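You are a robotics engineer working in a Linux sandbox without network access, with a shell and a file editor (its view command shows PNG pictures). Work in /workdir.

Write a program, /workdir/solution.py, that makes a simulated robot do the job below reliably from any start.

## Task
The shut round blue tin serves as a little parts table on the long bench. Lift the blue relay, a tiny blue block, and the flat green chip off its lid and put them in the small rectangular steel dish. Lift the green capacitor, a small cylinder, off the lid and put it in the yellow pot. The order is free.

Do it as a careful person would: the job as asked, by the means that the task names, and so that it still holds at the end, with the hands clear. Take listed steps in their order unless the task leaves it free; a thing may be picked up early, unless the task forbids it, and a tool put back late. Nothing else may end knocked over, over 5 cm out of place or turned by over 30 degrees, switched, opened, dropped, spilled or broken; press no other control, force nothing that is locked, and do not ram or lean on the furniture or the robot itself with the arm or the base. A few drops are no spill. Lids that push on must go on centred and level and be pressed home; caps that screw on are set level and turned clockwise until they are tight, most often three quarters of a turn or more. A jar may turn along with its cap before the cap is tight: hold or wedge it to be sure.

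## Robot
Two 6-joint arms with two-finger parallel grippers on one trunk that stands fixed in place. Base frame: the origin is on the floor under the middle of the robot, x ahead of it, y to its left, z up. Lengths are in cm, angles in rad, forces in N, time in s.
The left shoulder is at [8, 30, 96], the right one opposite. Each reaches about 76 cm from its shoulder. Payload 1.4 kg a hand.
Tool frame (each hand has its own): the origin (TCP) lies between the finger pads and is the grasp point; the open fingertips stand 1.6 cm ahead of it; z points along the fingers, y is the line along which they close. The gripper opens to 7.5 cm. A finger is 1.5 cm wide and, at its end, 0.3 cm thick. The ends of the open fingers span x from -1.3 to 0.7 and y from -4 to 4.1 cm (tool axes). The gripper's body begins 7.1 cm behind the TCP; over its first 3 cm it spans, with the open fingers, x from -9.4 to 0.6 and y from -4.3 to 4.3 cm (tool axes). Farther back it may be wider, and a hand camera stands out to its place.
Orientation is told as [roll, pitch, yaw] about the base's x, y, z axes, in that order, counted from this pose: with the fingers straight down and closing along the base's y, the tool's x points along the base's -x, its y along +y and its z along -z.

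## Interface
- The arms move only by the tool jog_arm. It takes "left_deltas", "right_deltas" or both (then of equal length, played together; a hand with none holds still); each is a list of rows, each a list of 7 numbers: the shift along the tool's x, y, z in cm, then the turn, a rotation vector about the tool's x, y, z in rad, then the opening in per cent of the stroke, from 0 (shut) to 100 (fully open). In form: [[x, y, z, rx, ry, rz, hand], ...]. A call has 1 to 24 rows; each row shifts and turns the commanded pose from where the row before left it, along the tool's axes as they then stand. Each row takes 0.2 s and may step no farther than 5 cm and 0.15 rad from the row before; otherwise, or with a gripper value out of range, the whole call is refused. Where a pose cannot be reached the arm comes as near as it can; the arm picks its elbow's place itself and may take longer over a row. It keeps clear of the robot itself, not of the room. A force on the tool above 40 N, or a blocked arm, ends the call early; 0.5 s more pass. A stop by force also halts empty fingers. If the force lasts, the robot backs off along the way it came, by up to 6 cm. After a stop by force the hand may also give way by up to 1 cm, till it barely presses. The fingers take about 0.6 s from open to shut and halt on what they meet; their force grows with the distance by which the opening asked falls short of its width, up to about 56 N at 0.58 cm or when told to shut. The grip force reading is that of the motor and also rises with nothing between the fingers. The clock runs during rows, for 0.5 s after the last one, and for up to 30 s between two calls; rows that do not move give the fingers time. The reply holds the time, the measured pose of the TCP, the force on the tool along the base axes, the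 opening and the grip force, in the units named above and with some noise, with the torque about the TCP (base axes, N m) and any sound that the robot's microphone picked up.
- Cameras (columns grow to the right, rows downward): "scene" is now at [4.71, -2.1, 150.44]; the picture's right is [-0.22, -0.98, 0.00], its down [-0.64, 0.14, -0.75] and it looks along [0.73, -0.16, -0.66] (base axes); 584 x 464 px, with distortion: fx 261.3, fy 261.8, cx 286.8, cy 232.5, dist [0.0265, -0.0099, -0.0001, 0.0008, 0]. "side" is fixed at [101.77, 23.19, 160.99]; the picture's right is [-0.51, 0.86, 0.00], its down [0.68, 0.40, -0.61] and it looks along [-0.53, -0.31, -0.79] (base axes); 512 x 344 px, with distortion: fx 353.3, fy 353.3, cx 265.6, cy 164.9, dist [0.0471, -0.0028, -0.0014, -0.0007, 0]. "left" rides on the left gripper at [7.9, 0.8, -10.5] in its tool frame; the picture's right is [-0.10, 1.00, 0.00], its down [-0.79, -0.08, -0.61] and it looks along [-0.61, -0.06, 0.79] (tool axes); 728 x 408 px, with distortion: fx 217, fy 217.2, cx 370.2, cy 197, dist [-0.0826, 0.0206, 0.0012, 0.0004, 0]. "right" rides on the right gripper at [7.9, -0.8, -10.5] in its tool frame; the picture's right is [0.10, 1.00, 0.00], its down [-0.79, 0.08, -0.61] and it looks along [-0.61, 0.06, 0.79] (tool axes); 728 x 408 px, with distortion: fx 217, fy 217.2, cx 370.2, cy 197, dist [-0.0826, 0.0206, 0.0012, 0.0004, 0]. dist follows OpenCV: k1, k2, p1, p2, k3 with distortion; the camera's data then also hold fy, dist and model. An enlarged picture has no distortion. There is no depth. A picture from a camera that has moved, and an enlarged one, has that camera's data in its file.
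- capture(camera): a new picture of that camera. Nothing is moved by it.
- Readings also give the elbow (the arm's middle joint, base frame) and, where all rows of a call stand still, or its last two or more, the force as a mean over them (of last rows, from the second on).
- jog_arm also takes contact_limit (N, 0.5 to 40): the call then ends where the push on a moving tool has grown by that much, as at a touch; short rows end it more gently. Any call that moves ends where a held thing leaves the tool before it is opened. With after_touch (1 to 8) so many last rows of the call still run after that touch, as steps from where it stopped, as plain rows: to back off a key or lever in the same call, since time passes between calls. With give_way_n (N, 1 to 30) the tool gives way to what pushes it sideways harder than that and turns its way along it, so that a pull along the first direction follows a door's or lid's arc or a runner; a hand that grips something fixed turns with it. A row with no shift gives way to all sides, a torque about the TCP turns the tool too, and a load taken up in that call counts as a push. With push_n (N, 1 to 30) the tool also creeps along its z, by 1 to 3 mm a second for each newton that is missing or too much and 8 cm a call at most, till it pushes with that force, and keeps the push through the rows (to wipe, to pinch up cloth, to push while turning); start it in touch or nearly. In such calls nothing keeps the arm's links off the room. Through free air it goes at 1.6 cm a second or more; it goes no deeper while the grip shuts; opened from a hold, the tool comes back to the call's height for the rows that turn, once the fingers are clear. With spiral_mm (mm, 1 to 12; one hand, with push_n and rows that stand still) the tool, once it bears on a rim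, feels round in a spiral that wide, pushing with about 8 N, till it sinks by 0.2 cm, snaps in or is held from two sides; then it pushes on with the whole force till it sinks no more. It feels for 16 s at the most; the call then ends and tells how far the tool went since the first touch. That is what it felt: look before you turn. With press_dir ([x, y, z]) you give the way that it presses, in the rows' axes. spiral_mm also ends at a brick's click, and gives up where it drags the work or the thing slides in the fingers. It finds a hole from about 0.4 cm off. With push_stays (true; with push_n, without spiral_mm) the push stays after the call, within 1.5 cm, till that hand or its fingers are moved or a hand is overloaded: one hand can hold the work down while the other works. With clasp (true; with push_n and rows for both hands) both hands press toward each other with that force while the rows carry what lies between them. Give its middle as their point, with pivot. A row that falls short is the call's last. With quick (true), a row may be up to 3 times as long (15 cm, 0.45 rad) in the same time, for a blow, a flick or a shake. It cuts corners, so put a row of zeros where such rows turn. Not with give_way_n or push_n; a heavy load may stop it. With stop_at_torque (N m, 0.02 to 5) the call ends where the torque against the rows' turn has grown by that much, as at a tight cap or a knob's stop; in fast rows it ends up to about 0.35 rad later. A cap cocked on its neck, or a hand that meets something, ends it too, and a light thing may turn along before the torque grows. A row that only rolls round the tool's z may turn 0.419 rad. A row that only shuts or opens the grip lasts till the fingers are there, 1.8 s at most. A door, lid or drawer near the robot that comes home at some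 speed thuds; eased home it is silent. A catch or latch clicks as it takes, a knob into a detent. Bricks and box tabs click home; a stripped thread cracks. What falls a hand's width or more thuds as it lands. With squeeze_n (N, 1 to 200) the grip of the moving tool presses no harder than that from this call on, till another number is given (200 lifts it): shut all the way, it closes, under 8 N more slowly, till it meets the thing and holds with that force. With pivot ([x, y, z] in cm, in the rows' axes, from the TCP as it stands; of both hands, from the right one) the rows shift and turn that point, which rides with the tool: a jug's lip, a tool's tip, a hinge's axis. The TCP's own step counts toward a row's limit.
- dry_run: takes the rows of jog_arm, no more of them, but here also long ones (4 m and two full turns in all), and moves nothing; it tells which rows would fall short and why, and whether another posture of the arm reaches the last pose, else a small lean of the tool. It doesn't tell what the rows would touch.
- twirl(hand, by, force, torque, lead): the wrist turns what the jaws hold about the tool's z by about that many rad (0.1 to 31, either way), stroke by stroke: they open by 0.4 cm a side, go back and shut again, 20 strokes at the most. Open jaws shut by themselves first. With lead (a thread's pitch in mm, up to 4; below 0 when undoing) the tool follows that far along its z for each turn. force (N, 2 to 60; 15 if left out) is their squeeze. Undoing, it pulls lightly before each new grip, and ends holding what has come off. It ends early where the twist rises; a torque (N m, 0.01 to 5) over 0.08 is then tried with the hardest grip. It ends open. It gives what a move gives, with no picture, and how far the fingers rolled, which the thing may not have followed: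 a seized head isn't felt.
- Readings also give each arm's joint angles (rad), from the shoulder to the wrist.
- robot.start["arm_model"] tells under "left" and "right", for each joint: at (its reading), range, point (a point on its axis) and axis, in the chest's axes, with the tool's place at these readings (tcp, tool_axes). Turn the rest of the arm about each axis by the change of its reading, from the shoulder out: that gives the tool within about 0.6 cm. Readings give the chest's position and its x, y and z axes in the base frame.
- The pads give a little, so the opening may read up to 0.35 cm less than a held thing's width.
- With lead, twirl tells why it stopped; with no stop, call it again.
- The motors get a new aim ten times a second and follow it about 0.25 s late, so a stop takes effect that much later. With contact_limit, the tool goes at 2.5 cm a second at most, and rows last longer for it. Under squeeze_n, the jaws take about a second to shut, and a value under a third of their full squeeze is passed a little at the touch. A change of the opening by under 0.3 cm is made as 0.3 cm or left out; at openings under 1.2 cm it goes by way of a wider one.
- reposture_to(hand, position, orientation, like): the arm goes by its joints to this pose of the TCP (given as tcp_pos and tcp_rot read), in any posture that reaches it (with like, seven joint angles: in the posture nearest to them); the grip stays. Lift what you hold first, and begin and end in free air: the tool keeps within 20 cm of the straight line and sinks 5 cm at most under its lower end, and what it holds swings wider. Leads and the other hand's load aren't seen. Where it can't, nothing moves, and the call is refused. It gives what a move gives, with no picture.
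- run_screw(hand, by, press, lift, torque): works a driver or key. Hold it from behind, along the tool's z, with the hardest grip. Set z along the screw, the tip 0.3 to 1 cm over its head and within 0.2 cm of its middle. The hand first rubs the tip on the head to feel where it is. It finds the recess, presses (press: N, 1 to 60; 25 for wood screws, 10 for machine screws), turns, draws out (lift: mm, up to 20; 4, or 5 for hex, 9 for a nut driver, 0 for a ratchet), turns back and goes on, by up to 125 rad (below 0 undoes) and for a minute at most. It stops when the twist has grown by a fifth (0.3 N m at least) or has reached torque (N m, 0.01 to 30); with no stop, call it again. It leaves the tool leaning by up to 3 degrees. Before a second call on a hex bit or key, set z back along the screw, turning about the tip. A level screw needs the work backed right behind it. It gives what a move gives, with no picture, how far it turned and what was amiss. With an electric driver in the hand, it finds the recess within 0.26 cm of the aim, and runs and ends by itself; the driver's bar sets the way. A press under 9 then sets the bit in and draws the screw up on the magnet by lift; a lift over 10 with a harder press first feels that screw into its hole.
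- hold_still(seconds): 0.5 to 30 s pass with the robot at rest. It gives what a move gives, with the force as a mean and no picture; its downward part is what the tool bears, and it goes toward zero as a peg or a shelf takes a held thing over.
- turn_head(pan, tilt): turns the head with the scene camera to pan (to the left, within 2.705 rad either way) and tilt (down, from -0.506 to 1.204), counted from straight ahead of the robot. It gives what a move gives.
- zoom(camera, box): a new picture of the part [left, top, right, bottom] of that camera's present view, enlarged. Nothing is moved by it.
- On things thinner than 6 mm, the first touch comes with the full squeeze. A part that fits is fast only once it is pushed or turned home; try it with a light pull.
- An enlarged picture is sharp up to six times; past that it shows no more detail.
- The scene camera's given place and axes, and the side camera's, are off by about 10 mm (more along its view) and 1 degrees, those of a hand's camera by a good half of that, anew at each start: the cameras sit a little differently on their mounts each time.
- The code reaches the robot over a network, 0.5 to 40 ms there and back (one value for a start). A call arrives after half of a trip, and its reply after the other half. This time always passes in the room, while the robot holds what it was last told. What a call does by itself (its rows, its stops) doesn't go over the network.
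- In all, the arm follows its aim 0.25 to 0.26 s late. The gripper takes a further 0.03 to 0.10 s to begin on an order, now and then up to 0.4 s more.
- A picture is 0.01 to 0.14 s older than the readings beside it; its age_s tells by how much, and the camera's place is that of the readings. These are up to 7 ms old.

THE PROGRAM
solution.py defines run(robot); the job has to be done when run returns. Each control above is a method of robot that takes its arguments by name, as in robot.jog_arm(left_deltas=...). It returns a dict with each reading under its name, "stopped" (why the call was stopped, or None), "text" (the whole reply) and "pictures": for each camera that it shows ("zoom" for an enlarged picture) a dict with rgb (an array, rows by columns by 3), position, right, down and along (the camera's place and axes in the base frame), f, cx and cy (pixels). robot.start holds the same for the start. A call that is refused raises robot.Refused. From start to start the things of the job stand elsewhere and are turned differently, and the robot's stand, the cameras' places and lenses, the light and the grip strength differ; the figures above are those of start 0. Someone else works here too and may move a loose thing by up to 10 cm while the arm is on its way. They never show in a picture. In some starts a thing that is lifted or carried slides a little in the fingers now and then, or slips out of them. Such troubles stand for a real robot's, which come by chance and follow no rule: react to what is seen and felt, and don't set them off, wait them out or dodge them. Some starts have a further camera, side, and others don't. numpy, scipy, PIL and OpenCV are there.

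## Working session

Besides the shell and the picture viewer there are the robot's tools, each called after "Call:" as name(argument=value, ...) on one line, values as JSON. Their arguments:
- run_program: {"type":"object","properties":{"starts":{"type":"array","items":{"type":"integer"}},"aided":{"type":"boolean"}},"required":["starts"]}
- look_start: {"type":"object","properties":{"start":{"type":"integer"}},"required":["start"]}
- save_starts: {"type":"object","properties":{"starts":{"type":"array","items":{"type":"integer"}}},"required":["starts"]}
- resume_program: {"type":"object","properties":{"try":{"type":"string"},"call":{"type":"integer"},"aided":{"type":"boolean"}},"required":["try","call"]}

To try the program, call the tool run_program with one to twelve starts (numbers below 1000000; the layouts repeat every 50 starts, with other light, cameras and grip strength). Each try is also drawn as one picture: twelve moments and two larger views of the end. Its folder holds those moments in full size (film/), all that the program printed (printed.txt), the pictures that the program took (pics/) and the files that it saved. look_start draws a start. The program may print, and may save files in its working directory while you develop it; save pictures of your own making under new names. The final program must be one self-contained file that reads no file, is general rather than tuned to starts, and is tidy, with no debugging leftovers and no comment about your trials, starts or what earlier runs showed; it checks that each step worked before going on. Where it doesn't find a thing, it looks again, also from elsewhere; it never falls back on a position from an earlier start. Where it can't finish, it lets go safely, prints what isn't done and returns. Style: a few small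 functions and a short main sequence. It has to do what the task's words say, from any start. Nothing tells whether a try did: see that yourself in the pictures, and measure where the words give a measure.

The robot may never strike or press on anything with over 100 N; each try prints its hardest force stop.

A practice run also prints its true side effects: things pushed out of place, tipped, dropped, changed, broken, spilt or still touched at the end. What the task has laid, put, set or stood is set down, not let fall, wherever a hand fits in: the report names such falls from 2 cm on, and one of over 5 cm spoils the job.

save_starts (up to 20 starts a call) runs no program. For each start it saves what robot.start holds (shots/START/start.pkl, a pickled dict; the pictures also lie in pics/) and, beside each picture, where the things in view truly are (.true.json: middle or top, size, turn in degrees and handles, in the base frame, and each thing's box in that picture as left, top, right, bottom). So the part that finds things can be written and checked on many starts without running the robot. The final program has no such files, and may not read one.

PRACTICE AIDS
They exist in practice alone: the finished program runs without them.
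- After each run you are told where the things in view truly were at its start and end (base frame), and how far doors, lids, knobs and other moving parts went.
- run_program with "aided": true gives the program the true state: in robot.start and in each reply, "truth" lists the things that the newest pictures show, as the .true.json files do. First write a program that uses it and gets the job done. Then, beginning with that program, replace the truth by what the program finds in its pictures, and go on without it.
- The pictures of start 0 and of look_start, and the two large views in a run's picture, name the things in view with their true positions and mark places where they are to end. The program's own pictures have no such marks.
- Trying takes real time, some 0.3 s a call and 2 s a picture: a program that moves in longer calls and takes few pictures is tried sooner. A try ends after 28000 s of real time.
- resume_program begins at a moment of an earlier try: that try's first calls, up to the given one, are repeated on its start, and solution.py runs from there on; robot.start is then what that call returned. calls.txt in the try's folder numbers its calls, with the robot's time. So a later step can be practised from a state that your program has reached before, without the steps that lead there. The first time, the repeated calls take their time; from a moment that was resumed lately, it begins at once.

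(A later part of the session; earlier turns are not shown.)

View /workdir/v/a.png

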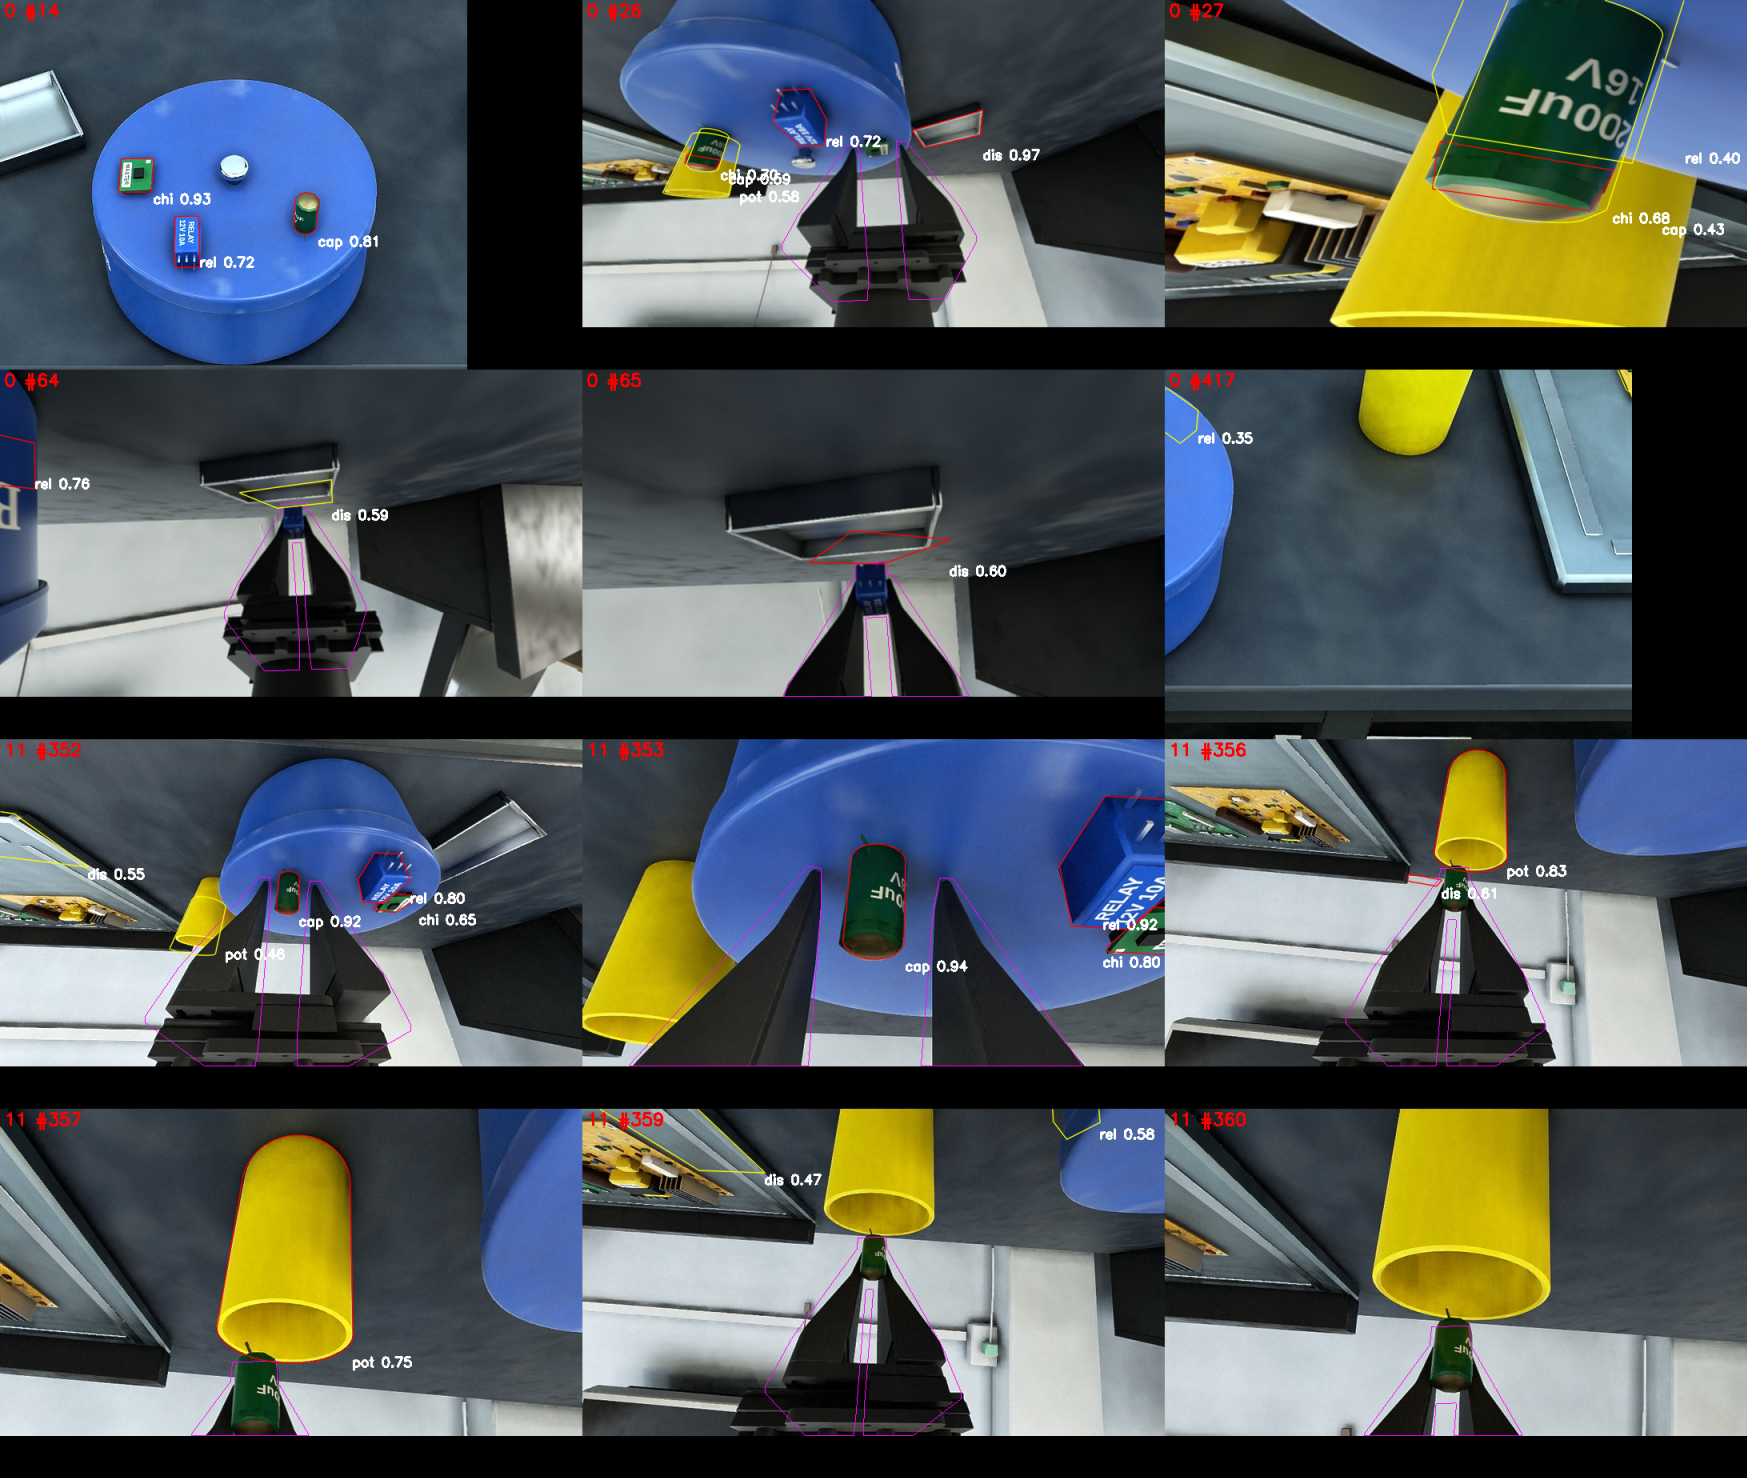

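```bash
cd /workdir && cat src/a_see.py
```

```text
"""Moves the relay and the chip from the tin's lid to the dish, and the capacitor to the pot.

The head camera makes a map of the bench. A hand finds its own place in that map from the tin's
outline, and homes in on its target with its own camera. Lengths are in cm, angles in rad.
"""
from collections import namedtuple
from itertools import product

import cv2
import numpy as np
from numpy.linalg import norm
from scipy.spatial.transform import Rotation

UP = np.array([0.0, 0.0, 1.0])
FLAT = np.array([1.0, 1.0, 0.0])
DOWN = np.diag([-1.0, 1.0, -1.0])       # tool axes with the fingers straight down
TIP = np.array([0.6, 0.0, 1.6])         # between the fingertips' leading corners, in tool axes


class Trouble(Exception):
    """A step did not work."""


def unit(v):
    return v / norm(v, axis=-1, keepdims=True)


def turn(vector):
    return Rotation.from_rotvec(vector).as_matrix()


def block(length, width, low, high):
    return np.array(list(product((-length / 2, length / 2), (-width / 2, width / 2), (low, high))))


def drum(*profile):
    angles = np.linspace(0, 2 * np.pi, 60, endpoint=False)
    return np.array([(r * np.cos(a), r * np.sin(a), z) for r, z in profile for a in angles])


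# ---------------------------------------------------------------- the things

# One way in which a thing can rest: its size, and the points that span its coloured outline.
Form = namedtuple("Form", "size points round wall", defaults=(False, 0))
CAN = drum((0.76, 0), (0.76, 2.55), (0.6, 2.7))
FORMS = {
    "tin": [Form((20.2, 20.2, 8.8), np.array([drum((9.8, 0), (9.8, 3), (9.8, 7.1)),
                                              drum((10.1, 7.1), (10.1, 8.4), (5, 8.8))]), True)],
    "dish": [Form((10, 8, 1.8), block(10, 8, 1.75, 1.8), wall=0.3)],
    "pot": [Form((7.6, 7.6, 10), drum((3.4, 0), (3.8, 10)), True, 0.35)],
    "chip": [Form((2.8, 2.2, 0.9), block(2.84, 2.24, 0.5, 0.66))],
    "relay": [Form(size, block(*size[:2], 0, size[2]))
              for size in ((2.7, 1.55, 1.95), (2.7, 1.95, 1.55), (1.95, 1.55, 2.7))],
    "capacitor": [Form((1.5, 1.5, 2.8), CAN, True),
                  Form((2.7, 1.5, 1.5), CAN[:, ::-1] + (-1.35, 0, 0.74))],
}
KNOB = Form((2.4, 2.4, 10.5), None, True)
VESSELS = ("tin", "dish", "pot")
GOALS = {"chip": "dish", "relay": "dish", "capacitor": "pot"}


class Thing(namedtuple("Thing", "form foot yaw")):
    """A form that stands at a place in the map."""

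    def placed(self, points):
        return self.foot + points @ turn(UP * self.yaw).T

    def beside(self, points):
        """How far points lie outside the footprint; below zero inside it."""
        corner = self.form.size[0] / 2 * self.form.round
        local = (points - self.foot) @ turn(UP * self.yaw)
        over = abs(local[..., :2]) - np.array(self.form.size[:2]) / 2 + corner
        return norm(np.maximum(over, 0), axis=-1) + np.minimum(over.max(-1), 0) - corner

    def distance(self, points):
        side, wall = self.beside(points), self.form.wall
        if wall:
            side = abs(side + wall / 2) - wall / 2
        return np.maximum(side, points[..., 2] - self.foot[2] - self.form.size[2])


def ground(scene, points):
    """The points, brought down onto the domed lid or the bench."""
    inside = -scene["tin"].beside(points)
    height = scene["tin"].foot[2] + np.where(inside > 0, 8.45 + 0.07 * inside, 0)
    return points * FLAT + height[..., None] * UP


# ---------------------------------------------------------------- seeing

class View:
    """An undistorted picture, with its camera's place in the map."""

    def __init__(self, picture):
        self.rgb = cv2.GaussianBlur(picture["rgb"].astype(np.float32), (0, 0), 0.8)
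        self.eye = np.array(picture["position"], float)
        self.axes = np.column_stack([picture["right"], picture["down"], picture["along"]])
        self.f, self.middle = picture["f"], np.array([picture["cx"], picture["cy"]])
        self.hidden = np.zeros(self.rgb.shape[:2], np.uint8)
        self.doubt = 0.3        # how far the camera's height above the ground may be off

    def project(self, points):
        local = (points - self.eye) @ self.axes
        pixels = self.middle + self.f * local[..., :2] / np.maximum(local[..., 2:], 0.5)
        return pixels.astype(np.float32)

    def ray(self, pixel):
        return self.axes @ np.append((pixel - self.middle) / self.f, 1)

    def sample(self, image, grid):
        return cv2.remap(image, self.project(grid), None, cv2.INTER_LINEAR, borderValue=np.nan)

    def cover(self, mask, points):
        corners = cv2.convexHull(self.project(points.reshape(-1, 3)))
        return cv2.fillConvexPoly(mask, corners.astype(np.int32), 1)

    def outline(self, points, count=100):
        """Spots spread over the silhouette of one or more convex bodies, and outward normals."""
        if points.ndim == 3:
            spots, normals = np.hstack([self.outline(body, count) for body in points])
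            hulls = [cv2.convexHull(self.project(body)) for body in points]
            outer = [all(cv2.pointPolygonTest(hull, pixel, True) < 0.5 for hull in hulls)
                     for pixel in self.project(spots).tolist()]
            return spots[outer], normals[outer]
        ring = points[cv2.convexHull(self.project(points), returnPoints=False)[:, 0]]
        edges = np.roll(ring, -1, axis=0) - ring
        ends = np.append(0, np.cumsum(norm(edges, axis=1)))
        where = np.interp((np.arange(count) + 0.5) / count * ends[-1], ends, np.arange(len(ends)))
        k = where.astype(int)
        spots = ring[k] + edges[k] * (where - k)[:, None]
        return spots, unit(np.cross(edges[k], spots - self.eye))


def blobs(mask):
    found = cv2.findContours(mask.astype(np.uint8), cv2.RETR_EXTERNAL, cv2.CHAIN_APPROX_NONE)[0]
    return sorted(found, key=cv2.contourArea, reverse=True)


def likeness(view, name, near):
    """An image that steps down, by about one or more, at the named thing's edge."""
    r, g, b = view.rgb.transpose(2, 0, 1)
    depth = (b - r) / (b + r + 8)
    print_size = np.ones((2 * int(0.22 * view.f / norm(near - view.eye)) + 3,) * 2)
    if name == "tin":
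        image = np.clip((b - r - 15) / 40, 0, 1.5)
    elif name == "pot":
        image = ((np.minimum(r, g) - b > 40) & (b < 0.45 * g)).astype(np.float32)
    elif name == "dish":
        image = 2.5 * np.log(view.rgb.min(2) + 10)
    elif name == "relay":
        image = np.maximum(depth * (b > 1.3 * g) * (b > 35) - 0.38, 0) / 0.11
    else:
        green = (g > 1.15 * b) & (g > 1.3 * r + 5) | (g > 0.75 * b) & (g > 1.7 * r + 8)
        green = cv2.morphologyEx(green.astype(np.uint8), cv2.MORPH_OPEN, np.ones((3, 3)))
        if name == "capacitor":
            gold = (r > 1.3 * b) & (g > 1.15 * b) & (b > 0.3 * g)
            green |= gold & cv2.dilate(green, print_size, iterations=5)
        image = np.zeros_like(r)
        for blob in blobs(cv2.morphologyEx(green, cv2.MORPH_CLOSE, np.ones((3, 3)))):
            cv2.fillConvexPoly(image, cv2.convexHull(blob), 1)
        image[(b > 1.4 * g) & (depth > 0.27)] = 0
    image = cv2.morphologyEx(image, cv2.MORPH_CLOSE, print_size)
    return np.where(view.hidden, np.nan, cv2.GaussianBlur(image, (0, 0), 0.7)).astype(np.float32)


def edge_offsets(view, image, spots, normals, reach, grain):
    """How far along its normal each spot lies from an edge; which have one; which are in sight."""
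    offsets = grain * np.arange(-reach - 1, reach + 1.1, 0.5)
    profile = view.sample(image, spots[:, None] + offsets[:, None] * normals[:, None])
    step, offsets = profile[:, :-4] - profile[:, 4:], offsets[2:-2]
    in_sight = np.isfinite(step[:, 2 * reach])
    step = np.nan_to_num(step).clip(0)
    best = np.argmax(np.tanh(2 * step) * np.exp(-(offsets / reach / grain) ** 2 / 2), axis=1)
    peak = step ** 2 * (abs(offsets - offsets[best, None]) < 2.1 * grain)
    return peak @ offsets / (peak.sum(1) + 1e-9), in_sight & (peak.max(1) > 0.2), in_sight


def fit(view, image, points, pivot, spread, reach):
    """Shifts and turns a body about a pivot, within about `spread`, onto the image's edges.

    Gives the shift, the turn and the share of its outline that the edges bear out.
    """
    grain = max(0.06, 1.2 * norm(points.reshape(-1, 3).mean(0) - view.eye) / view.f)
    stiffness, change = np.diag((3 * grain / np.array(spread)) ** 2), np.zeros(6)
    for width in np.ceil(np.geomspace(max(reach / grain, 3), 3, 7)).astype(int):
        centre = pivot + change[:3]
        spots, normals = view.outline(centre + (points - pivot) @ turn(change[3:]).T)
        miss, found, in_sight = edge_offsets(view, image, spots, normals, width, grain)
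        slopes, update = np.hstack([normals, np.cross(spots - centre, normals)]), np.zeros(6)
        for _ in range(3):
            weighted = slopes.T * found / (1 + ((miss - slopes @ update) / grain / width * 3) ** 2)
            update = np.linalg.solve(weighted @ slopes + stiffness,
                                     weighted @ miss - stiffness @ change)
        change += update
    agree = found * np.exp(-((miss - slopes @ update) / grain) ** 2 / 2)
    score = agree.sum() / max(in_sight.sum(), 0.4 * len(spots))
    return change[:3], change[3:], score - 0.01 * norm(change / spread) ** 2


def find_tin(view):
    """The tin, anywhere in the picture, or None."""
    form, tries = FORMS["tin"][0], [(0.6, None)]
    image = likeness(view, "tin", view.eye + 80 * view.axes[:, 2])
    for blob in blobs(image > 0.8)[:4]:
        left, top, width, height = cv2.boundingRect(blob)
        ray = view.ray(np.array([left + width / 2, top + height / 2]))
        foot = view.eye + ray * view.f * form.size[0] / width - UP * form.size[2] / 2
        if norm(foot - view.eye) < 130:
            shift, _, score = fit(view, image, foot + form.points, foot, [8] * 3 + [0.005] * 3, 3)
            tries.append((score, Thing(form, foot + shift, 0.0)))
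    return max(tries, key=lambda t: t[0])[1]


def likely_spots(view, image, scene, name):
    """The places on the lid and the bench where a blob of the thing's size stands out."""
    tin, size = scene["tin"], FORMS[name][0].size
    steps = np.arange(-45, 45, size[1] / 4)
    grid = ground(scene, tin.foot + np.dstack(np.meshgrid(steps, steps, [0])))
    seen = view.sample(image, grid + UP * size[2] / 2)
    valid = np.isfinite(seen)
    inner, outer = (cv2.GaussianBlur(np.nan_to_num(seen), (0, 0), s)
                    / (cv2.GaussianBlur(valid * 1.0, (0, 0), s) + 1e-3) for s in (1.5, 5))
    if name in GOALS:
        rays = unit(grid + UP * size[2] / 2 - view.eye)
        over_lid = view.eye + rays * (tin.foot[2] + 7.5 - view.eye[2]) / rays[..., 2:]
        valid &= (tin.beside(grid) < 0) | (tin.beside(over_lid) > 0)
        valid &= np.min([scene[k].beside(grid) for k in VESSELS], axis=0) < 14
        valid &= norm(grid - view.eye, axis=-1) < view.f / 9
    peak = (inner - outer) * valid
    tops = (peak == cv2.dilate(peak, np.ones((5, 5)))) & (peak > 0.12)
    return grid[tops][np.argsort(-peak[tops])[:6]]


def find(view, scene, name):
    """How well the named thing fits anywhere in the picture, and where it rests."""
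    image, width = likeness(view, name, scene["tin"].foot), FORMS[name][0].size[1]
    tries = [(0, None)]
    for foot, (rank, form) in product(likely_spots(view, image, scene, name),
                                      enumerate(FORMS[name])):
        for yaw in [0] if form.round else np.arange(0, 3, np.pi / 6):
            spread = [width, width, view.doubt, 0.05, 0.05, 0.001 if form.round else 0.5]
            points = Thing(form, foot, yaw).placed(form.points)
            shift, twist, score = fit(view, image, points, foot, spread, 0.45 * width)
            tries.append((score - 0.04 * rank, Thing(form, foot + shift, yaw + twist[2])))
    return max(tries, key=lambda t: t[0])


def sightings(view, scene, names):
    """Those of the named things that the picture shows; of two at one place, the better fit."""
    seen = {}
    fits = {name: find(view, scene, name) for name in names}
    for name in sorted(fits, key=lambda name: -fits[name][0]):
        score, thing = fits[name]
        if score > 0.55 and all(norm(thing.foot - seen[k].foot) > 1.5 for k in seen if k in GOALS):
            seen[name] = thing
    return seen
```

```bash
cd /workdir && cat src/b_act.py
```

```text
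class Camera:
    """One of the robot's cameras, which takes enlarged pictures."""

    def __init__(self, robot, name):
        self.robot, self.name = robot, name
        self.frame = View(robot.start["pictures"][name])

    def view(self, centre=None, radius=0.0):
        """A new picture of all that it sees, or of the ball round a point of the map."""
        size = np.array(self.frame.rgb.shape[1::-1])
        low, high = size * 0, size
        if centre is not None:
            half = self.frame.f * radius / norm(centre - self.frame.eye)
            middle = self.frame.project(centre).clip(half / 2, size - half / 2)
            low, high = np.maximum(middle - half, 0), np.minimum(middle + half, size)
        reply = self.robot.zoom(camera=self.name, box=[float(v) for v in (*low, *high)])
        return self.locate(View(reply["pictures"]["zoom"]))

    def locate(self, view):
        self.frame.eye, self.frame.axes = view.eye, view.axes
        return view


# ---------------------------------------------------------------- the hands

Pose = namedtuple("Pose", "tip axes")
# A finger's sections in tool axes (z, x of its back, thickness), and the rest of the hand.
FINGER = np.array([(-7.1, -9.4, 2.6), (-5.5, -9.4, 2.4), (-0.7, -2.8, 0.6), (1.6, -0.6, 0.3)])
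PALM = np.array([*product((-9.4, -6, -2.5, 1.5), (-5, -2.5, 0, 2.5, 5), (-7.1, -10)),
                 *product((4, 6.5, 9), (-2, 0, 2), (-9.7,)),
                 *product((10.2,), (-2, 0, 2), (-11.3,))]) - TIP


def finger(side, gap):
    """Points on the left (1) or right (-1) finger, from the tip."""
    levels = [*np.arange(1.6, -3, -0.6), -3.5, -4.5, -5.5, -7.1]
    return np.array([(x, side * (gap / 2 + y), z) for z in levels
                     for x in np.linspace(0.6, np.interp(z, FINGER[:, 0], FINGER[:, 1]), 4)
                     for y in (0, np.interp(z, FINGER[:, 0], FINGER[:, 2]))]) - TIP


def orientation(heading, tilt):
    """Tool axes with the fingers leaning by `tilt` from straight down toward `heading`."""
    return Rotation.from_euler("ZY", np.stack([heading, -tilt], -1)).as_matrix() @ DOWN


def angle_between(a, b):
    return np.arccos(np.clip(((a * b).sum((-1, -2)) - 1) / 2, -1, 1))


class Hand(Camera):
    """An arm with its gripper and camera. Poses are those of the fingertips in the map."""

    def __init__(self, robot, side):
        super().__init__(robot, side)
        self.reply, self.opening, self.load = robot.start, 7.5, np.zeros((0, 3))
        self.shift, self.twist = np.zeros(3), np.eye(3)     # from the readings to the map
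        self.aim = tip, axes = self.reading()
        self.mount = Pose(axes.T @ (self.frame.eye - tip), axes.T @ self.frame.axes)
        model = robot.start["arm_model"][side]
        joints = np.array(model["point"]) + robot.start["chest position"]
        roll = np.array(model["axis"][6])
        wrist = joints[6] + roll * ((joints[5] - joints[6]) @ roll)
        self.shoulder = np.append(joints[0, :2], joints[1, 2])
        self.links = norm(np.diff([self.shoulder, *joints[[1, 3, 4]], wrist], axis=0), axis=1)
        self.wrist = axes.T @ (wrist - tip)
        self.outward = np.sign(self.shoulder[1])

    def reading(self):
        axes = Rotation.from_euler("xyz", self.reply[self.name + "_tcp_rot"]).as_matrix() @ DOWN
        return Pose(self.reply[self.name + "_tcp_pos"] + axes @ TIP, axes)

    def pose(self):
        tip, axes = self.reading()
        return Pose(tip + self.shift, self.twist @ axes)

    def gap(self):
        return self.reply[self.name + "_finger_gap"]

    def holds(self):
        return self.opening == 0 and self.gap() > 0.5

    def slack(self, tips, axes):
        """How far poses lie within the arm's stretch and the range of its wrist."""
        offset, upper, fore, neck = self.links
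        axes = self.twist.T @ axes
        wrist = tips - self.shift + axes @ self.wrist - self.shoulder
        out = unit(wrist * FLAT)
        pitch = np.arctan2(axes[:, 2, 2], (axes[:, :, 2] * out).sum(1))
        far = (wrist * out).sum(1) - offset - neck * np.cos(pitch)
        high = wrist[:, 2] - neck * np.sin(pitch)
        span = np.hypot(far, high)
        elbow = np.arccos(np.clip((span ** 2 + fore ** 2 - upper ** 2) / (2 * span * fore), -1, 1))
        bend = np.arctan2(high, far) - elbow - pitch
        unrolled = out * np.sin(pitch)[:, None] - UP * np.cos(pitch)[:, None]
        roll = np.arccos(np.clip((axes[:, :, 0] * unrolled).sum(1), -1, 1))
        return np.min([upper + fore - span, 15 * (1.75 - bend), 15 * (2.05 - roll)], axis=0)

    def jog(self, rows, **options):
        for first in range(0, len(rows), 24):
            deltas = [[*map(float, row), self.opening / 0.075] for row in rows[first:first + 24]]
            self.reply = self.robot.jog_arm(**{self.name + "_deltas": deltas}, **options)
            if self.reply["stopped"] or "out of reach" in self.reply["text"]:
                self.aim = self.reading()
                raise Trouble(self.reply["stopped"] or "out of reach")

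    def grip(self, opening):
        self.opening = opening
        self.jog([np.zeros(6)], squeeze_n=15)

    def move(self, *poses, step=2.0):
        """Goes through the poses along straight lines."""
        rows = []
        for tip, axes in poses:
            start, goal = self.aim, Pose(tip - self.shift, self.twist.T @ axes)
            swing = Rotation.from_matrix(start.axes.T @ goal.axes).as_rotvec()
            count = int(max(norm(goal.tip - start.tip) / step, norm(swing) / 0.08)) + 1
            for share in np.linspace(0, 1, count + 1)[1:]:
                to = Pose(start.tip + share * (goal.tip - start.tip), start.axes @ turn(share * swing))
                stride = self.aim.axes.T @ (to.tip - to.axes @ TIP - self.aim.tip) + TIP
                rows.append(np.append(stride, swing / count))
                self.aim = to
        self.jog(rows)

    def nudge(self, tip, axes, step=2.0):
        """A short move that allows for how far the soft arm now trails its command."""
        self.move(Pose(tip + self.aim.tip - self.reading().tip, axes), step=step)

    def travel(self, scene, goal):
        """Goes up, across above everything on the bench, and down."""
        here = Pose(self.aim.tip + self.shift, self.twist @ self.aim.axes)
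        body = np.vstack([PALM, self.load, np.zeros(3)])
        cruise = scene["tin"].foot[2] + 13.3 - min((body @ p.axes[2]).min() for p in (here, goal))
        above = [Pose(p.tip * FLAT + UP * max(p.tip[2], cruise), p.axes) for p in (here, goal)]
        self.move(*above, goal)

    def parked(self):
        tip = self.shoulder + (28, 4.5 * self.outward, 6)
        return Pose(tip + self.shift, self.twist @ orientation(0.14 * self.outward, 0.35))

    def locate(self, view=None):
        """Sets a picture's camera where the hand is, and masks the fingers and their load."""
        tip, axes = self.pose()
        self.frame.eye, self.frame.axes = tip + axes @ self.mount.tip, axes @ self.mount.axes
        if view:
            view.eye, view.axes = self.frame.eye, self.frame.axes
            for part in filter(len, (finger(1, self.gap()), finger(-1, self.gap()), self.load)):
                view.cover(view.hidden, tip + part @ axes.T)
            view.hidden = cv2.dilate(view.hidden, np.ones((5, 5)))
        return view

    def view(self, centre=None, radius=0.0):
        self.locate()
        return super().view(centre, radius)

    def calibrate(self):
        """Finds the fingertips in the hand's own camera, against a light background."""
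        self.opening = 5.0
        for heading, tilt in product((-0.35, -0.6, -0.1), (0.95, 0.7)):
            self.move(Pose(self.shoulder + (34, 0, 8), orientation(heading * self.outward, tilt)))
            tip, axes = self.pose()
            view = self.view(tip, 3.3)
            grey = view.rgb.mean(2)
            dark = cv2.morphologyEx(np.uint8(grey < 0.4 * np.percentile(grey, 75)),
                                    cv2.MORPH_OPEN, np.ones((5, 5)))
            shapes = [b[:, 0] for b in blobs(dark) if b[:, 0, 1].max() == len(dark) - 1][:2]
            rays = [view.ray(s[s[:, 1] <= s[:, 1].min() + 1].mean(0) - (0, 1.5))
                    for s in sorted(shapes, key=lambda s: s[:, 0].mean())]
            if len(rays) == 2:
                depths, miss = np.linalg.lstsq(np.column_stack([-rays[0], rays[1]]),
                                               axes[:, 1] * (self.gap() + 0.3), rcond=None)[:2]
                eye = -axes.T @ (depths @ rays) / 2
                if miss[0] < 0.15 ** 2 and norm(eye - self.mount.tip) < 3.5:
                    self.mount = Pose(eye, self.mount.axes)
                    return
        raise Trouble(f"the {self.name} camera doesn't make out its fingertips")

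    def look(self, scene, target):
        """Finds its own place from the tin, then brings the map up to date, the target closely."""
        tin, view = scene["tin"], self.view()
        shift, twist, score = fit(view, likeness(view, "tin", tin.foot), tin.placed(tin.form.points),
                                  self.pose().tip, [1.5, 1.5, 1.5, 0.06, 0.06, 0.001], 4)
        if score > 0.6:
            self.shift, self.twist = self.shift - shift @ turn(twist), turn(-twist) @ self.twist
        scene.update(sightings(self.locate(view), scene, ["dish", "pot", *GOALS]))
        if target != "tin":
            thing = scene[target]
            view = self.view(thing.foot + UP * thing.form.size[2] / 2, max(thing.form.size) + 1.5)
            view.doubt = 0.25 if score > 0.6 else 1.0
            seen = sightings(view, scene, GOALS if target in GOALS else [target])
            scene.update(seen)
            if target not in seen:
                raise Trouble(f"the {target} is not where it was")


# ---------------------------------------------------------------- planning

TILTS = np.radians(np.arange(10, 63, 4))
HEADINGS = np.radians(np.arange(-150, 151, 10))
Plan = namedtuple("Plan", "tip axes opening merit")


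def clearance(scene, tips, axes, body):
    """The least distance from the hand to anything but the ground that its fingers come down on."""
    points = tips[:, None] + body @ axes.transpose(0, 2, 1)
    lifted = points.copy()
    touching = norm(body, axis=-1) < 6
    lifted[..., 2] = np.maximum(points[..., 2], np.where(touching, tips[:, 2:] + 2, 0))
    things = [t for name, t in scene.items() if name != "tin"] + [scene["tin"]._replace(form=KNOB)]
    return np.min([*(thing.distance(points) for thing in things), scene["tin"].distance(lifted),
                   lifted[..., 2] - scene["tin"].foot[2]], axis=(0, 2))


def best_plan(hand, scene, tips, axes, openings, costs):
    """Of many poses, the one that is within reach, has most room and is least trouble; or None."""
    cruise = tips * FLAT + UP * (scene["tin"].foot[2] + 14)
    slack = np.minimum(hand.slack(tips, axes), hand.slack(cruise, axes))
    here = hand.pose()
    merits = (0.15 * np.minimum(slack, 3.5) - costs - 0.6 * abs(np.arccos(-axes[:, 2, 2]) - 0.4)
              - 0.5 * angle_between(axes, here.axes) - 0.05 * norm(tips - here.tip, axis=1))
    plans = []
    for opening in np.unique(openings):
        body = np.vstack([finger(1, opening), finger(-1, opening), PALM, hand.load])
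        ks = np.flatnonzero((openings == opening) & (slack > 1.2))
        ks = ks[np.argsort(-merits[ks])[:2000]]
        for k, room in zip(ks, clearance(scene, tips[ks], axes[ks], body)):
            if room > 0.25:
                plans.append(Plan(tips[k], axes[k], opening, merits[k] + 3 * min(room, 1.0)))
    return max(plans, key=lambda plan: plan.merit, default=None)


def plan_grasp(hand, scene, name):
    """Fingertips on the ground to both sides of the part, the pads across its middle."""
    part = scene[name]
    length, width, height = part.form.size
    period = np.pi / 2 if name == "chip" else np.pi
    turns = HEADINGS if part.form.round else [k * period + skew for k in range(round(2 * np.pi / period))
                                              for skew in (0, -0.2, 0.2, -0.4, 0.4)]
    turns, tilts, openings = np.array(list(product(turns, TILTS, width + np.array([1, 1.5, 2, 2.6])))).T
    skews = abs((turns + period / 2) % period - period / 2) * (not part.form.round)
    axes = orientation(part.yaw + turns, tilts)
    ahead = height / 2 * np.tan(tilts) - 0.55 / np.cos(tilts)
    tips = part.foot + unit(axes[:, :, 2] * FLAT) * ahead[:, None]
    return best_plan(hand, scene, tips, axes, openings, 2.5 * skews + 0.1 * openings)


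def plan_release(hand, scene, target):
    """Where to let go: at one end of the dish, down in the pot's mouth, or on the lid."""
    if target == "dish":
        spots = [((x, y, 0.3), 0.3 * abs(abs(x) - 2.2) + 0.1 * abs(y))
                 for x, y in product((-2.7, -2.2, -1.6, 1.6, 2.2, 2.7), (-1, 0, 1))]
    elif target == "pot":
        out = unit((scene["pot"].foot - hand.shoulder) * FLAT)
        spots = [(out * ahead + UP * (9 - dip), 0.2 * ahead - 0.3 * dip)
                 for ahead, dip in product((0, 0.6, 1.2), range(-1, 5))]
    else:
        spots = [((x, y, 8.8), 0.1 * x) for x, y in product((-6, -3), (-5, -2.5, 0, 2.5, 5))]
    k, headings, tilts = np.array(list(product(range(len(spots)), HEADINGS, TILTS))).T
    places, costs = (np.array(column, float)[k.astype(int)] for column in zip(*spots))
    axes = orientation(headings, tilts)
    held = np.vstack([hand.load, np.zeros(3)]) @ axes.transpose(0, 2, 1)
    tips = scene[target].placed(places) - held.mean(1) * FLAT - held[..., 2:].min(1) * UP
    costs += abs(headings) * (target == "tin")
    opening = hand.gap() + 0.8 if hand.holds() else 3.0
    return best_plan(hand, scene, tips, axes, np.full(len(tips), opening), costs)


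# ---------------------------------------------------------------- the job

def home_in(hand, scene, target, planner):
    """Brings the hand to hover just over its goal, looking and planning anew after each move."""
    for step in range(8):
        plan, here = planner(hand, scene, target), hand.pose()
        if plan is None:
            raise Trouble(f"the {hand.name} hand has no clear way to the {target}")
        rise = 2.0 if target == "tin" else scene[target].form.size[2] + 1.5
        hover = plan.tip * FLAT + UP * max(scene[target].foot[2] + rise, plan.tip[2] + 2)
        miss, swing = norm((hover - here.tip) * FLAT), angle_between(plan.axes, here.axes)
        if step > 1 and miss < 0.35 and swing < 0.08 and (hand.holds() or hand.opening == plan.opening):
            return plan
        if not hand.holds():
            hand.opening = plan.opening
        if step == 0:
            height = scene["tin"].foot[2] + (15 if hand.holds() else 17)
            back = 3 * unit(plan.axes[:, 2] * FLAT)
            hand.travel(scene, Pose(hover * FLAT - back + UP * height, plan.axes))
        elif step == 1 or miss > 1.2 or swing > 0.25:
            hand.travel(scene, Pose(hover, plan.axes))
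        else:
            hand.nudge(hover, plan.axes)
        hand.look(scene, target)
    raise Trouble(f"the {hand.name} hand doesn't settle over the {target}")


def touch_down(hand, plan):
    """Lowers the hand till it rests lightly on the ground."""
    hand.nudge(plan.tip - 0.5 * UP, plan.axes, step=0.5)
    for _ in range(3):
        before = hand.pose().tip[2]
        hand.move(Pose(hand.aim.tip + hand.shift - 0.5 * UP, plan.axes), step=0.25)
        if before - hand.pose().tip[2] < 0.2 and hand.pose().tip[2] < plan.tip[2] + 0.4:
            return


def pick(hand, scene, name):
    for _ in range(3):
        plan = home_in(hand, scene, name, plan_grasp)
        aimed = scene[name].foot - plan.tip
        touch_down(hand, plan)
        hand.look(scene, name)
        (tip, axes), part = hand.pose(), scene[name]
        if norm((part.foot - tip - aimed) * FLAT) < 0.7 and tip[2] < part.foot[2] + 0.45:
            break
    else:
        raise Trouble(f"the fingers don't get round the {name}")
    hand.grip(0)
    if hand.gap() < part.form.size[1] - 0.6:
        raise Trouble(f"the fingers missed the {name}")
    corners = part.placed(block(*part.form.size[:2], 0, part.form.size[2]))
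    hand.load = (corners - tip) @ axes - (0, (part.foot - tip) @ axes[:, 1], 0)
    del scene[name]


def put(hand, scene, name, target):
    plan = home_in(hand, scene, target, plan_release)
    if target == "pot":
        hand.nudge(plan.tip, plan.axes, step=0.6)
    else:
        touch_down(hand, plan)
    if not hand.holds():
        raise Trouble(f"the {name} slipped out")
    hand.grip(plan.opening)
    hand.load = hand.load[:0]
    if target == "pot":
        scene[name] = scene["pot"]._replace(form=FORMS[name][0])


def transfer(hand, scene, name):
    """Takes one part to its goal; failing that, sets it down on the lid."""
    steps = [(pick,), (put, GOALS[name]), (put, "tin"), (put, "tin")]
    for step, *target in steps:
        try:
            step(hand, scene, name, *target)
        except Trouble as why:
            print(f"{name}: {why}")
        if not hand.holds():
            hand.load = hand.load[:0]
            break
    hand.travel(scene, hand.parked())


def is_done(scene, name):
    part, goal = scene.get(name), scene[GOALS[name]]
    return part is not None and goal.beside(part.foot) < -0.6


def search(camera, scene, spots, wanted):
    """Looks closely at one spot after the other till the wanted parts are in the map."""
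    for spot in spots:
        if any(name not in scene for name in wanted):
            scene.update({**sightings(camera.view(spot, 13), scene, GOALS), **scene})


def survey(head, hands, before):
    """A new map of the bench. What is missing is sought from other sides."""
    for pan in (0.0, 0.45, -0.45):
        head.robot.turn_head(pan=pan, tilt=0.88)
        tin = find_tin(head.view())
        view = tin and head.view(tin.foot + (5, 0, 0), 35)
        scene = {"tin": tin and find_tin(view)}
        if scene["tin"]:
            scene.update(sightings(view, scene, ["dish", "pot"]))
        if len(scene) == len(VESSELS):
            break
    else:
        raise Trouble("the tin, the dish and the pot are not all in sight")
    tiles = [scene["tin"].foot + (x, y, 0) for x, y in product((0, 20), (22, -22, 0))]
    search(head, scene, [scene["tin"].foot + 8 * UP, scene["dish"].foot, *tiles], GOALS)
    if "capacitor" not in scene and "pot" in before and is_done(before, "capacitor"):
        scene["capacitor"] = scene["pot"]._replace(form=FORMS["capacitor"][0])
    for hand in hands:
        if any(name not in scene for name in GOALS):
            lookout = scene["tin"].foot + (-3, 19 * hand.outward, 24)
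            hand.travel(scene, Pose(lookout, orientation(-0.5 * hand.outward, 0.4)))
            hand.look(scene, "tin")
            search(hand, scene, tiles, GOALS)
            hand.travel(scene, hand.parked())
    return scene


def next_move(hands, scene, tries):
    """A part still to be moved and a hand that can take it, best one that also reaches its goal."""
    moves = []
    for hand, name in product(hands, GOALS):
        plan = name in scene and not is_done(scene, name) and plan_grasp(hand, scene, name)
        if plan and tries[name] < 4:
            onward = plan_release(hand, scene, GOALS[name])
            merit = plan.merit + (onward.merit if onward else -10) - 2 * tries[name]
            moves.append((merit - 2 * list(GOALS).index(name), hand, name))
    return max(moves, key=lambda move: move[0])[1:] if moves else None


def run(robot):
    head, hands = Camera(robot, "scene"), [Hand(robot, "left"), Hand(robot, "right")]
    scene, tries = {}, dict.fromkeys(GOALS, 0)
    try:
        for hand in hands:
            hand.calibrate()
            hand.move(hand.parked())
        scene = survey(head, hands, scene)
        while move := next_move(hands, scene, tries):
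            hand, name = move
            tries[name] += 1
            transfer(hand, scene, name)
            scene = survey(head, hands, scene)
    except (Trouble, robot.Refused) as why:
        print("Stopped:", why)
    left = [name for name in GOALS if not (scene and is_done(scene, name))]
    print("Not done: " + ", ".join(left) if left else "All three parts are in place.")
```

```bash
cd /workdir && cat src/z_dev.py mk.sh vw.py; ls; ls runs runs/009_start0 | head -50
```

```text
# ================= development harness =================
import pickle as _pk, time as _tm
np.set_printoptions(precision=2, suppress=True, linewidth=200)
_LOG = []
_TN = {'tin': 'biscuit tin', 'dish': 'screw dish', 'pot': 'yellow pot', 'chip': 'memory chip', 'relay': 'relay', 'capacitor': 'bulged capacitor'}
def _ser(t): return None if t is None else ([f.size for fs in FORMS.values() for f in fs].index(t.form.size), t.foot.copy(), float(t.yaw))
class _Proxy:
    def __init__(s, r): s.r = r; s.start = r.start; s.Refused = r.Refused; s.n = 0; s.truth = {}; s.note(r.start)
    def note(s, rep):
        for t in rep.get('truth', []):
            if t['name'] in _TN.values():
                o = s.truth.get(t['name'])
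                if o and norm(np.subtract(o['centre'], t['centre'])) > 0.25: print('      TRUTH', t['name'], o['centre'], '->', t['centre'], 'yaw', t['yaw'], 'tilt', t['tilt'], t['size'])
                s.truth[t['name']] = t
    def __getattr__(s, k):
        def f(**a):
            rep = getattr(s.r, k)(**a); s.n += 1; s.note(rep)
            if k == 'zoom': s.pic = rep['pictures']['zoom']
            if rep.get('stopped') or 'reach' in rep.get('text', '') or 'ound' in str(rep.get('sound', '')): print('   !! call', s.n, k, rep.get('stopped'), [l for l in rep['text'].split('\n') if 'reach' in l or 'sound' in l.lower()])
            elif k == 'jog_arm' and any(w in rep['text'] for w in ('thud', 'click', 'heard', 'microph')): print('   !! call', s.n, [l for l in rep['text'].split('\n') if any(w in l for w in ('thud', 'click', 'heard', 'microph'))])
            return rep
        return f
_find = find
def find(view, scene, name):
    r = _find(view, scene, name)
    if not hasattr(view, 'log'):
        view.log = dict(n=_R.n, jpg=cv2.imencode('.png', _R.pic['rgb'][:, :, ::-1])[1], eye=view.eye.copy(), axes=view.axes.copy(), f=view.f, middle=view.middle, hidden=np.packbits(view.hidden), doubt=view.doubt,
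                        scene={k: _ser(t) for k, t in scene.items()}, fits={}, truth=dict(_R.truth))
        _LOG.append(view.log)
    view.log['fits'][name] = (r[0], _ser(r[1]))
    return r
def _fits(since): return ' | '.join(' '.join(f'{k[:3]} {v[0]:.2f}' for k, v in l['fits'].items() if v[0] > 0.3) for l in _LOG[since:])
_look = Hand.look
def _l(self, scene, target):
    k = len(_LOG)
    try: _look(self, scene, target)
    finally:
        t = scene.get(target); p = self.pose()
        print(f'   #{_R.n} look {target} tip', p.tip, 'lag', self.reading().tip - self.aim.tip, 'shift', self.shift, 'tw', np.degrees(Rotation.from_matrix(self.twist).as_rotvec())[:2], 'gap %.2f' % self.gap(),
              '' if t is None else f'foot {t.foot} dz {(t.foot - ground(scene, t.foot))[2]:.2f} yaw {np.degrees(t.yaw):.0f} h {t.form.size[2]}', '[', _fits(k), ']')
Hand.look = _l
_home = home_in
def home_in(hand, scene, target, planner):
    def pl(h, s, t):
        t0 = _tm.process_time(); p = planner(h, s, t)
        if p:
            body = np.vstack([finger(1, p.opening), finger(-1, p.opening), PALM, h.load])
            print('      plan', p.tip, 'head %.0f tilt %.0f open %.1f room %.2f slack %.1f (%.1fs)' % (np.degrees(np.arctan2(p.axes[1, 2], p.axes[0, 2])), np.degrees(np.arccos(-p.axes[2, 2])), p.opening, clearance(s, p.tip[None], p.axes[None], body)[0], h.slack(p.tip[None], p.axes[None])[0], _tm.process_time() - t0))
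        return p
    print(' home_in', hand.name, target)
    return _home(hand, scene, target, pl)
_touch = touch_down
def touch_down(hand, plan):
    j = hand.jog
    def jj(rows, **o):
        j(rows, **o); print('      touch: tip-plan', hand.pose().tip - plan.tip, 'lag', hand.reading().tip - hand.aim.tip, 'F', hand.reply[hand.name + '_ft_force'])
    hand.jog = jj
    try: _touch(hand, plan)
    finally: del hand.jog
_grip = Hand.grip
def _g(self, o):
    _grip(self, o); print(f'   #{_R.n} grip {o:.2f} -> gap {self.gap():.2f} force', self.reply[self.name + '_grasp_force'], 'tip', self.pose().tip)
Hand.grip = _g
_cal = Hand.calibrate
def _c(self):
    m = self.mount.tip; n = _R.n; _cal(self); print('calibrated', self.name, self.mount.tip - m, 'calls', _R.n - n)
Hand.calibrate = _c
_survey = survey
def survey(*a):
    k = len(_LOG); s = _survey(*a)
    print(f'#{_R.n} SURVEY', '; '.join(f'{n} {t.foot} {np.degrees(t.yaw):.0f} h{t.form.size[2]}' for n, t in s.items()), '[', _fits(k), ']')
    return s
_run = run
def run(robot):
    global _R
    _R = _Proxy(robot); t0 = _tm.process_time()
    try: _run(_R)
    finally:
        _pk.dump(_LOG, open('views.pkl', 'wb')); print('cpu %.0f s, calls %d' % (_tm.process_time() - t0, _R.n))
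#!/bin/sh
cd /workdir; if [ "$1" = final ]; then cat src/a_see.py src/b_act.py > solution.py; else cat src/a_see.py src/b_act.py src/z_dev.py > solution.py; fi; python -c "import solution"; wc -l solution.py
import sys,pickle,time,glob
exec(open('/workdir/src/a_see.py').read()+open('/workdir/src/b_act.py').read())
np.set_printoptions(precision=2,suppress=True,linewidth=200)
TN={'tin':'biscuit tin','dish':'screw dish','pot':'yellow pot','chip':'memory chip','relay':'relay','capacitor':'bulged capacitor'}
ALL=[f for fs in FORMS.values() for f in fs]
def de(t): return None if t is None else Thing(ALL[t[0]],t[1],t[2])
def load(run):
    out=[]
    for l in pickle.load(open(f'/workdir/runs/{run}/views.pkl','rb')):
        out.append(l)
    return out
def mkview(l):
    rgb=cv2.imdecode(l['jpg'],1)[:,:,::-1]
    v=View(dict(rgb=rgb,position=l['eye'],right=l['axes'][:,0],down=l['axes'][:,1],along=l['axes'][:,2],f=l['f'],cx=l['middle'][0],cy=l['middle'][1]))
    v.hidden=np.unpackbits(l['hidden'])[:rgb.shape[0]*rgb.shape[1]].reshape(rgb.shape[:2]);v.doubt=l['doubt'];v.raw=rgb
    return v,{k:de(t) for k,t in l['scene'].items()}
def draw(v,things,label=''):
    im=np.ascontiguousarray(v.raw[:,:,::-1])
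    cv2.drawContours(im,blobs(v.hidden),-1,(255,0,255),1)
    for k,(s,t) in things.items():
        if t is None or s<0.35: continue
        h=cv2.convexHull(v.project(t.placed(t.form.points).reshape(-1,3)))
        cv2.polylines(im,[(h.clip(-3000,3000)*16).astype(np.int32)],True,(0,0,255) if s>0.6 else (0,255,255),1,cv2.LINE_AA,4)
        cv2.putText(im,f'{k[:3]} {s:.2f}',tuple(int(x) for x in np.clip(h[:,0].max(0)+[0,10*len(k)%25],15,[650,400])),0,0.55,(255,255,255),2)
    cv2.putText(im,label,(5,20),0,0.7,(0,0,255),2)
    return im
def sheet(ims,n,out,k=1):
    H=max(i.shape[0] for i in ims);W=max(i.shape[1] for i in ims)
    ims=[cv2.copyMakeBorder(i,0,H-i.shape[0],0,W-i.shape[1],0) for i in ims]
    while len(ims)%n: ims.append(ims[0]*0)
    cv2.imwrite(out,cv2.resize(np.vstack([np.hstack(ims[i:i+n]) for i in range(0,len(ims),n)]),None,fx=k,fy=k,interpolation=cv2.INTER_AREA))
if __name__=='__main__':
    ims=[]
    for a in sys.argv[1:]:
        if 'start' in a: L=load(a);run=a;continue
        for l in L:
            if l['n']==int(a):
                v,sc=mkview(l);ims.append(draw(v,{k:(s,de(t)) for k,(s,t) in l['fits'].items()},run.split('start')[1]+' #'+a))
    sheet(ims,3 if len(ims)>4 else 2,'/workdir/v/a.png',0.8 if len(ims)>4 else 1)
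ana1.py
ana2.py
base.py
collect.py
crop.py
geo.py
kin.py
mk.sh
mont.py
multi.py
pics
runs
shots
show.py
solution.py
src
start0
survey.py
t1.py
t2.py
t3.py
t4.py
t5.py
t6.py
t7.py
trk.py
v
vw.py
runs:
003_start1
004_start2
004_start3
004_start4
004_start7
005_start3
006_start3
007_start15
007_start4
008_start0
008_start10
008_start11
008_start12
008_start13
008_start16
008_start4
008_start5
008_start8
008_start9
009_start0
009_start11

runs/009_start0:
calls.txt
film
film.png
pics
printed.txt
solution.py
views.pkl
```

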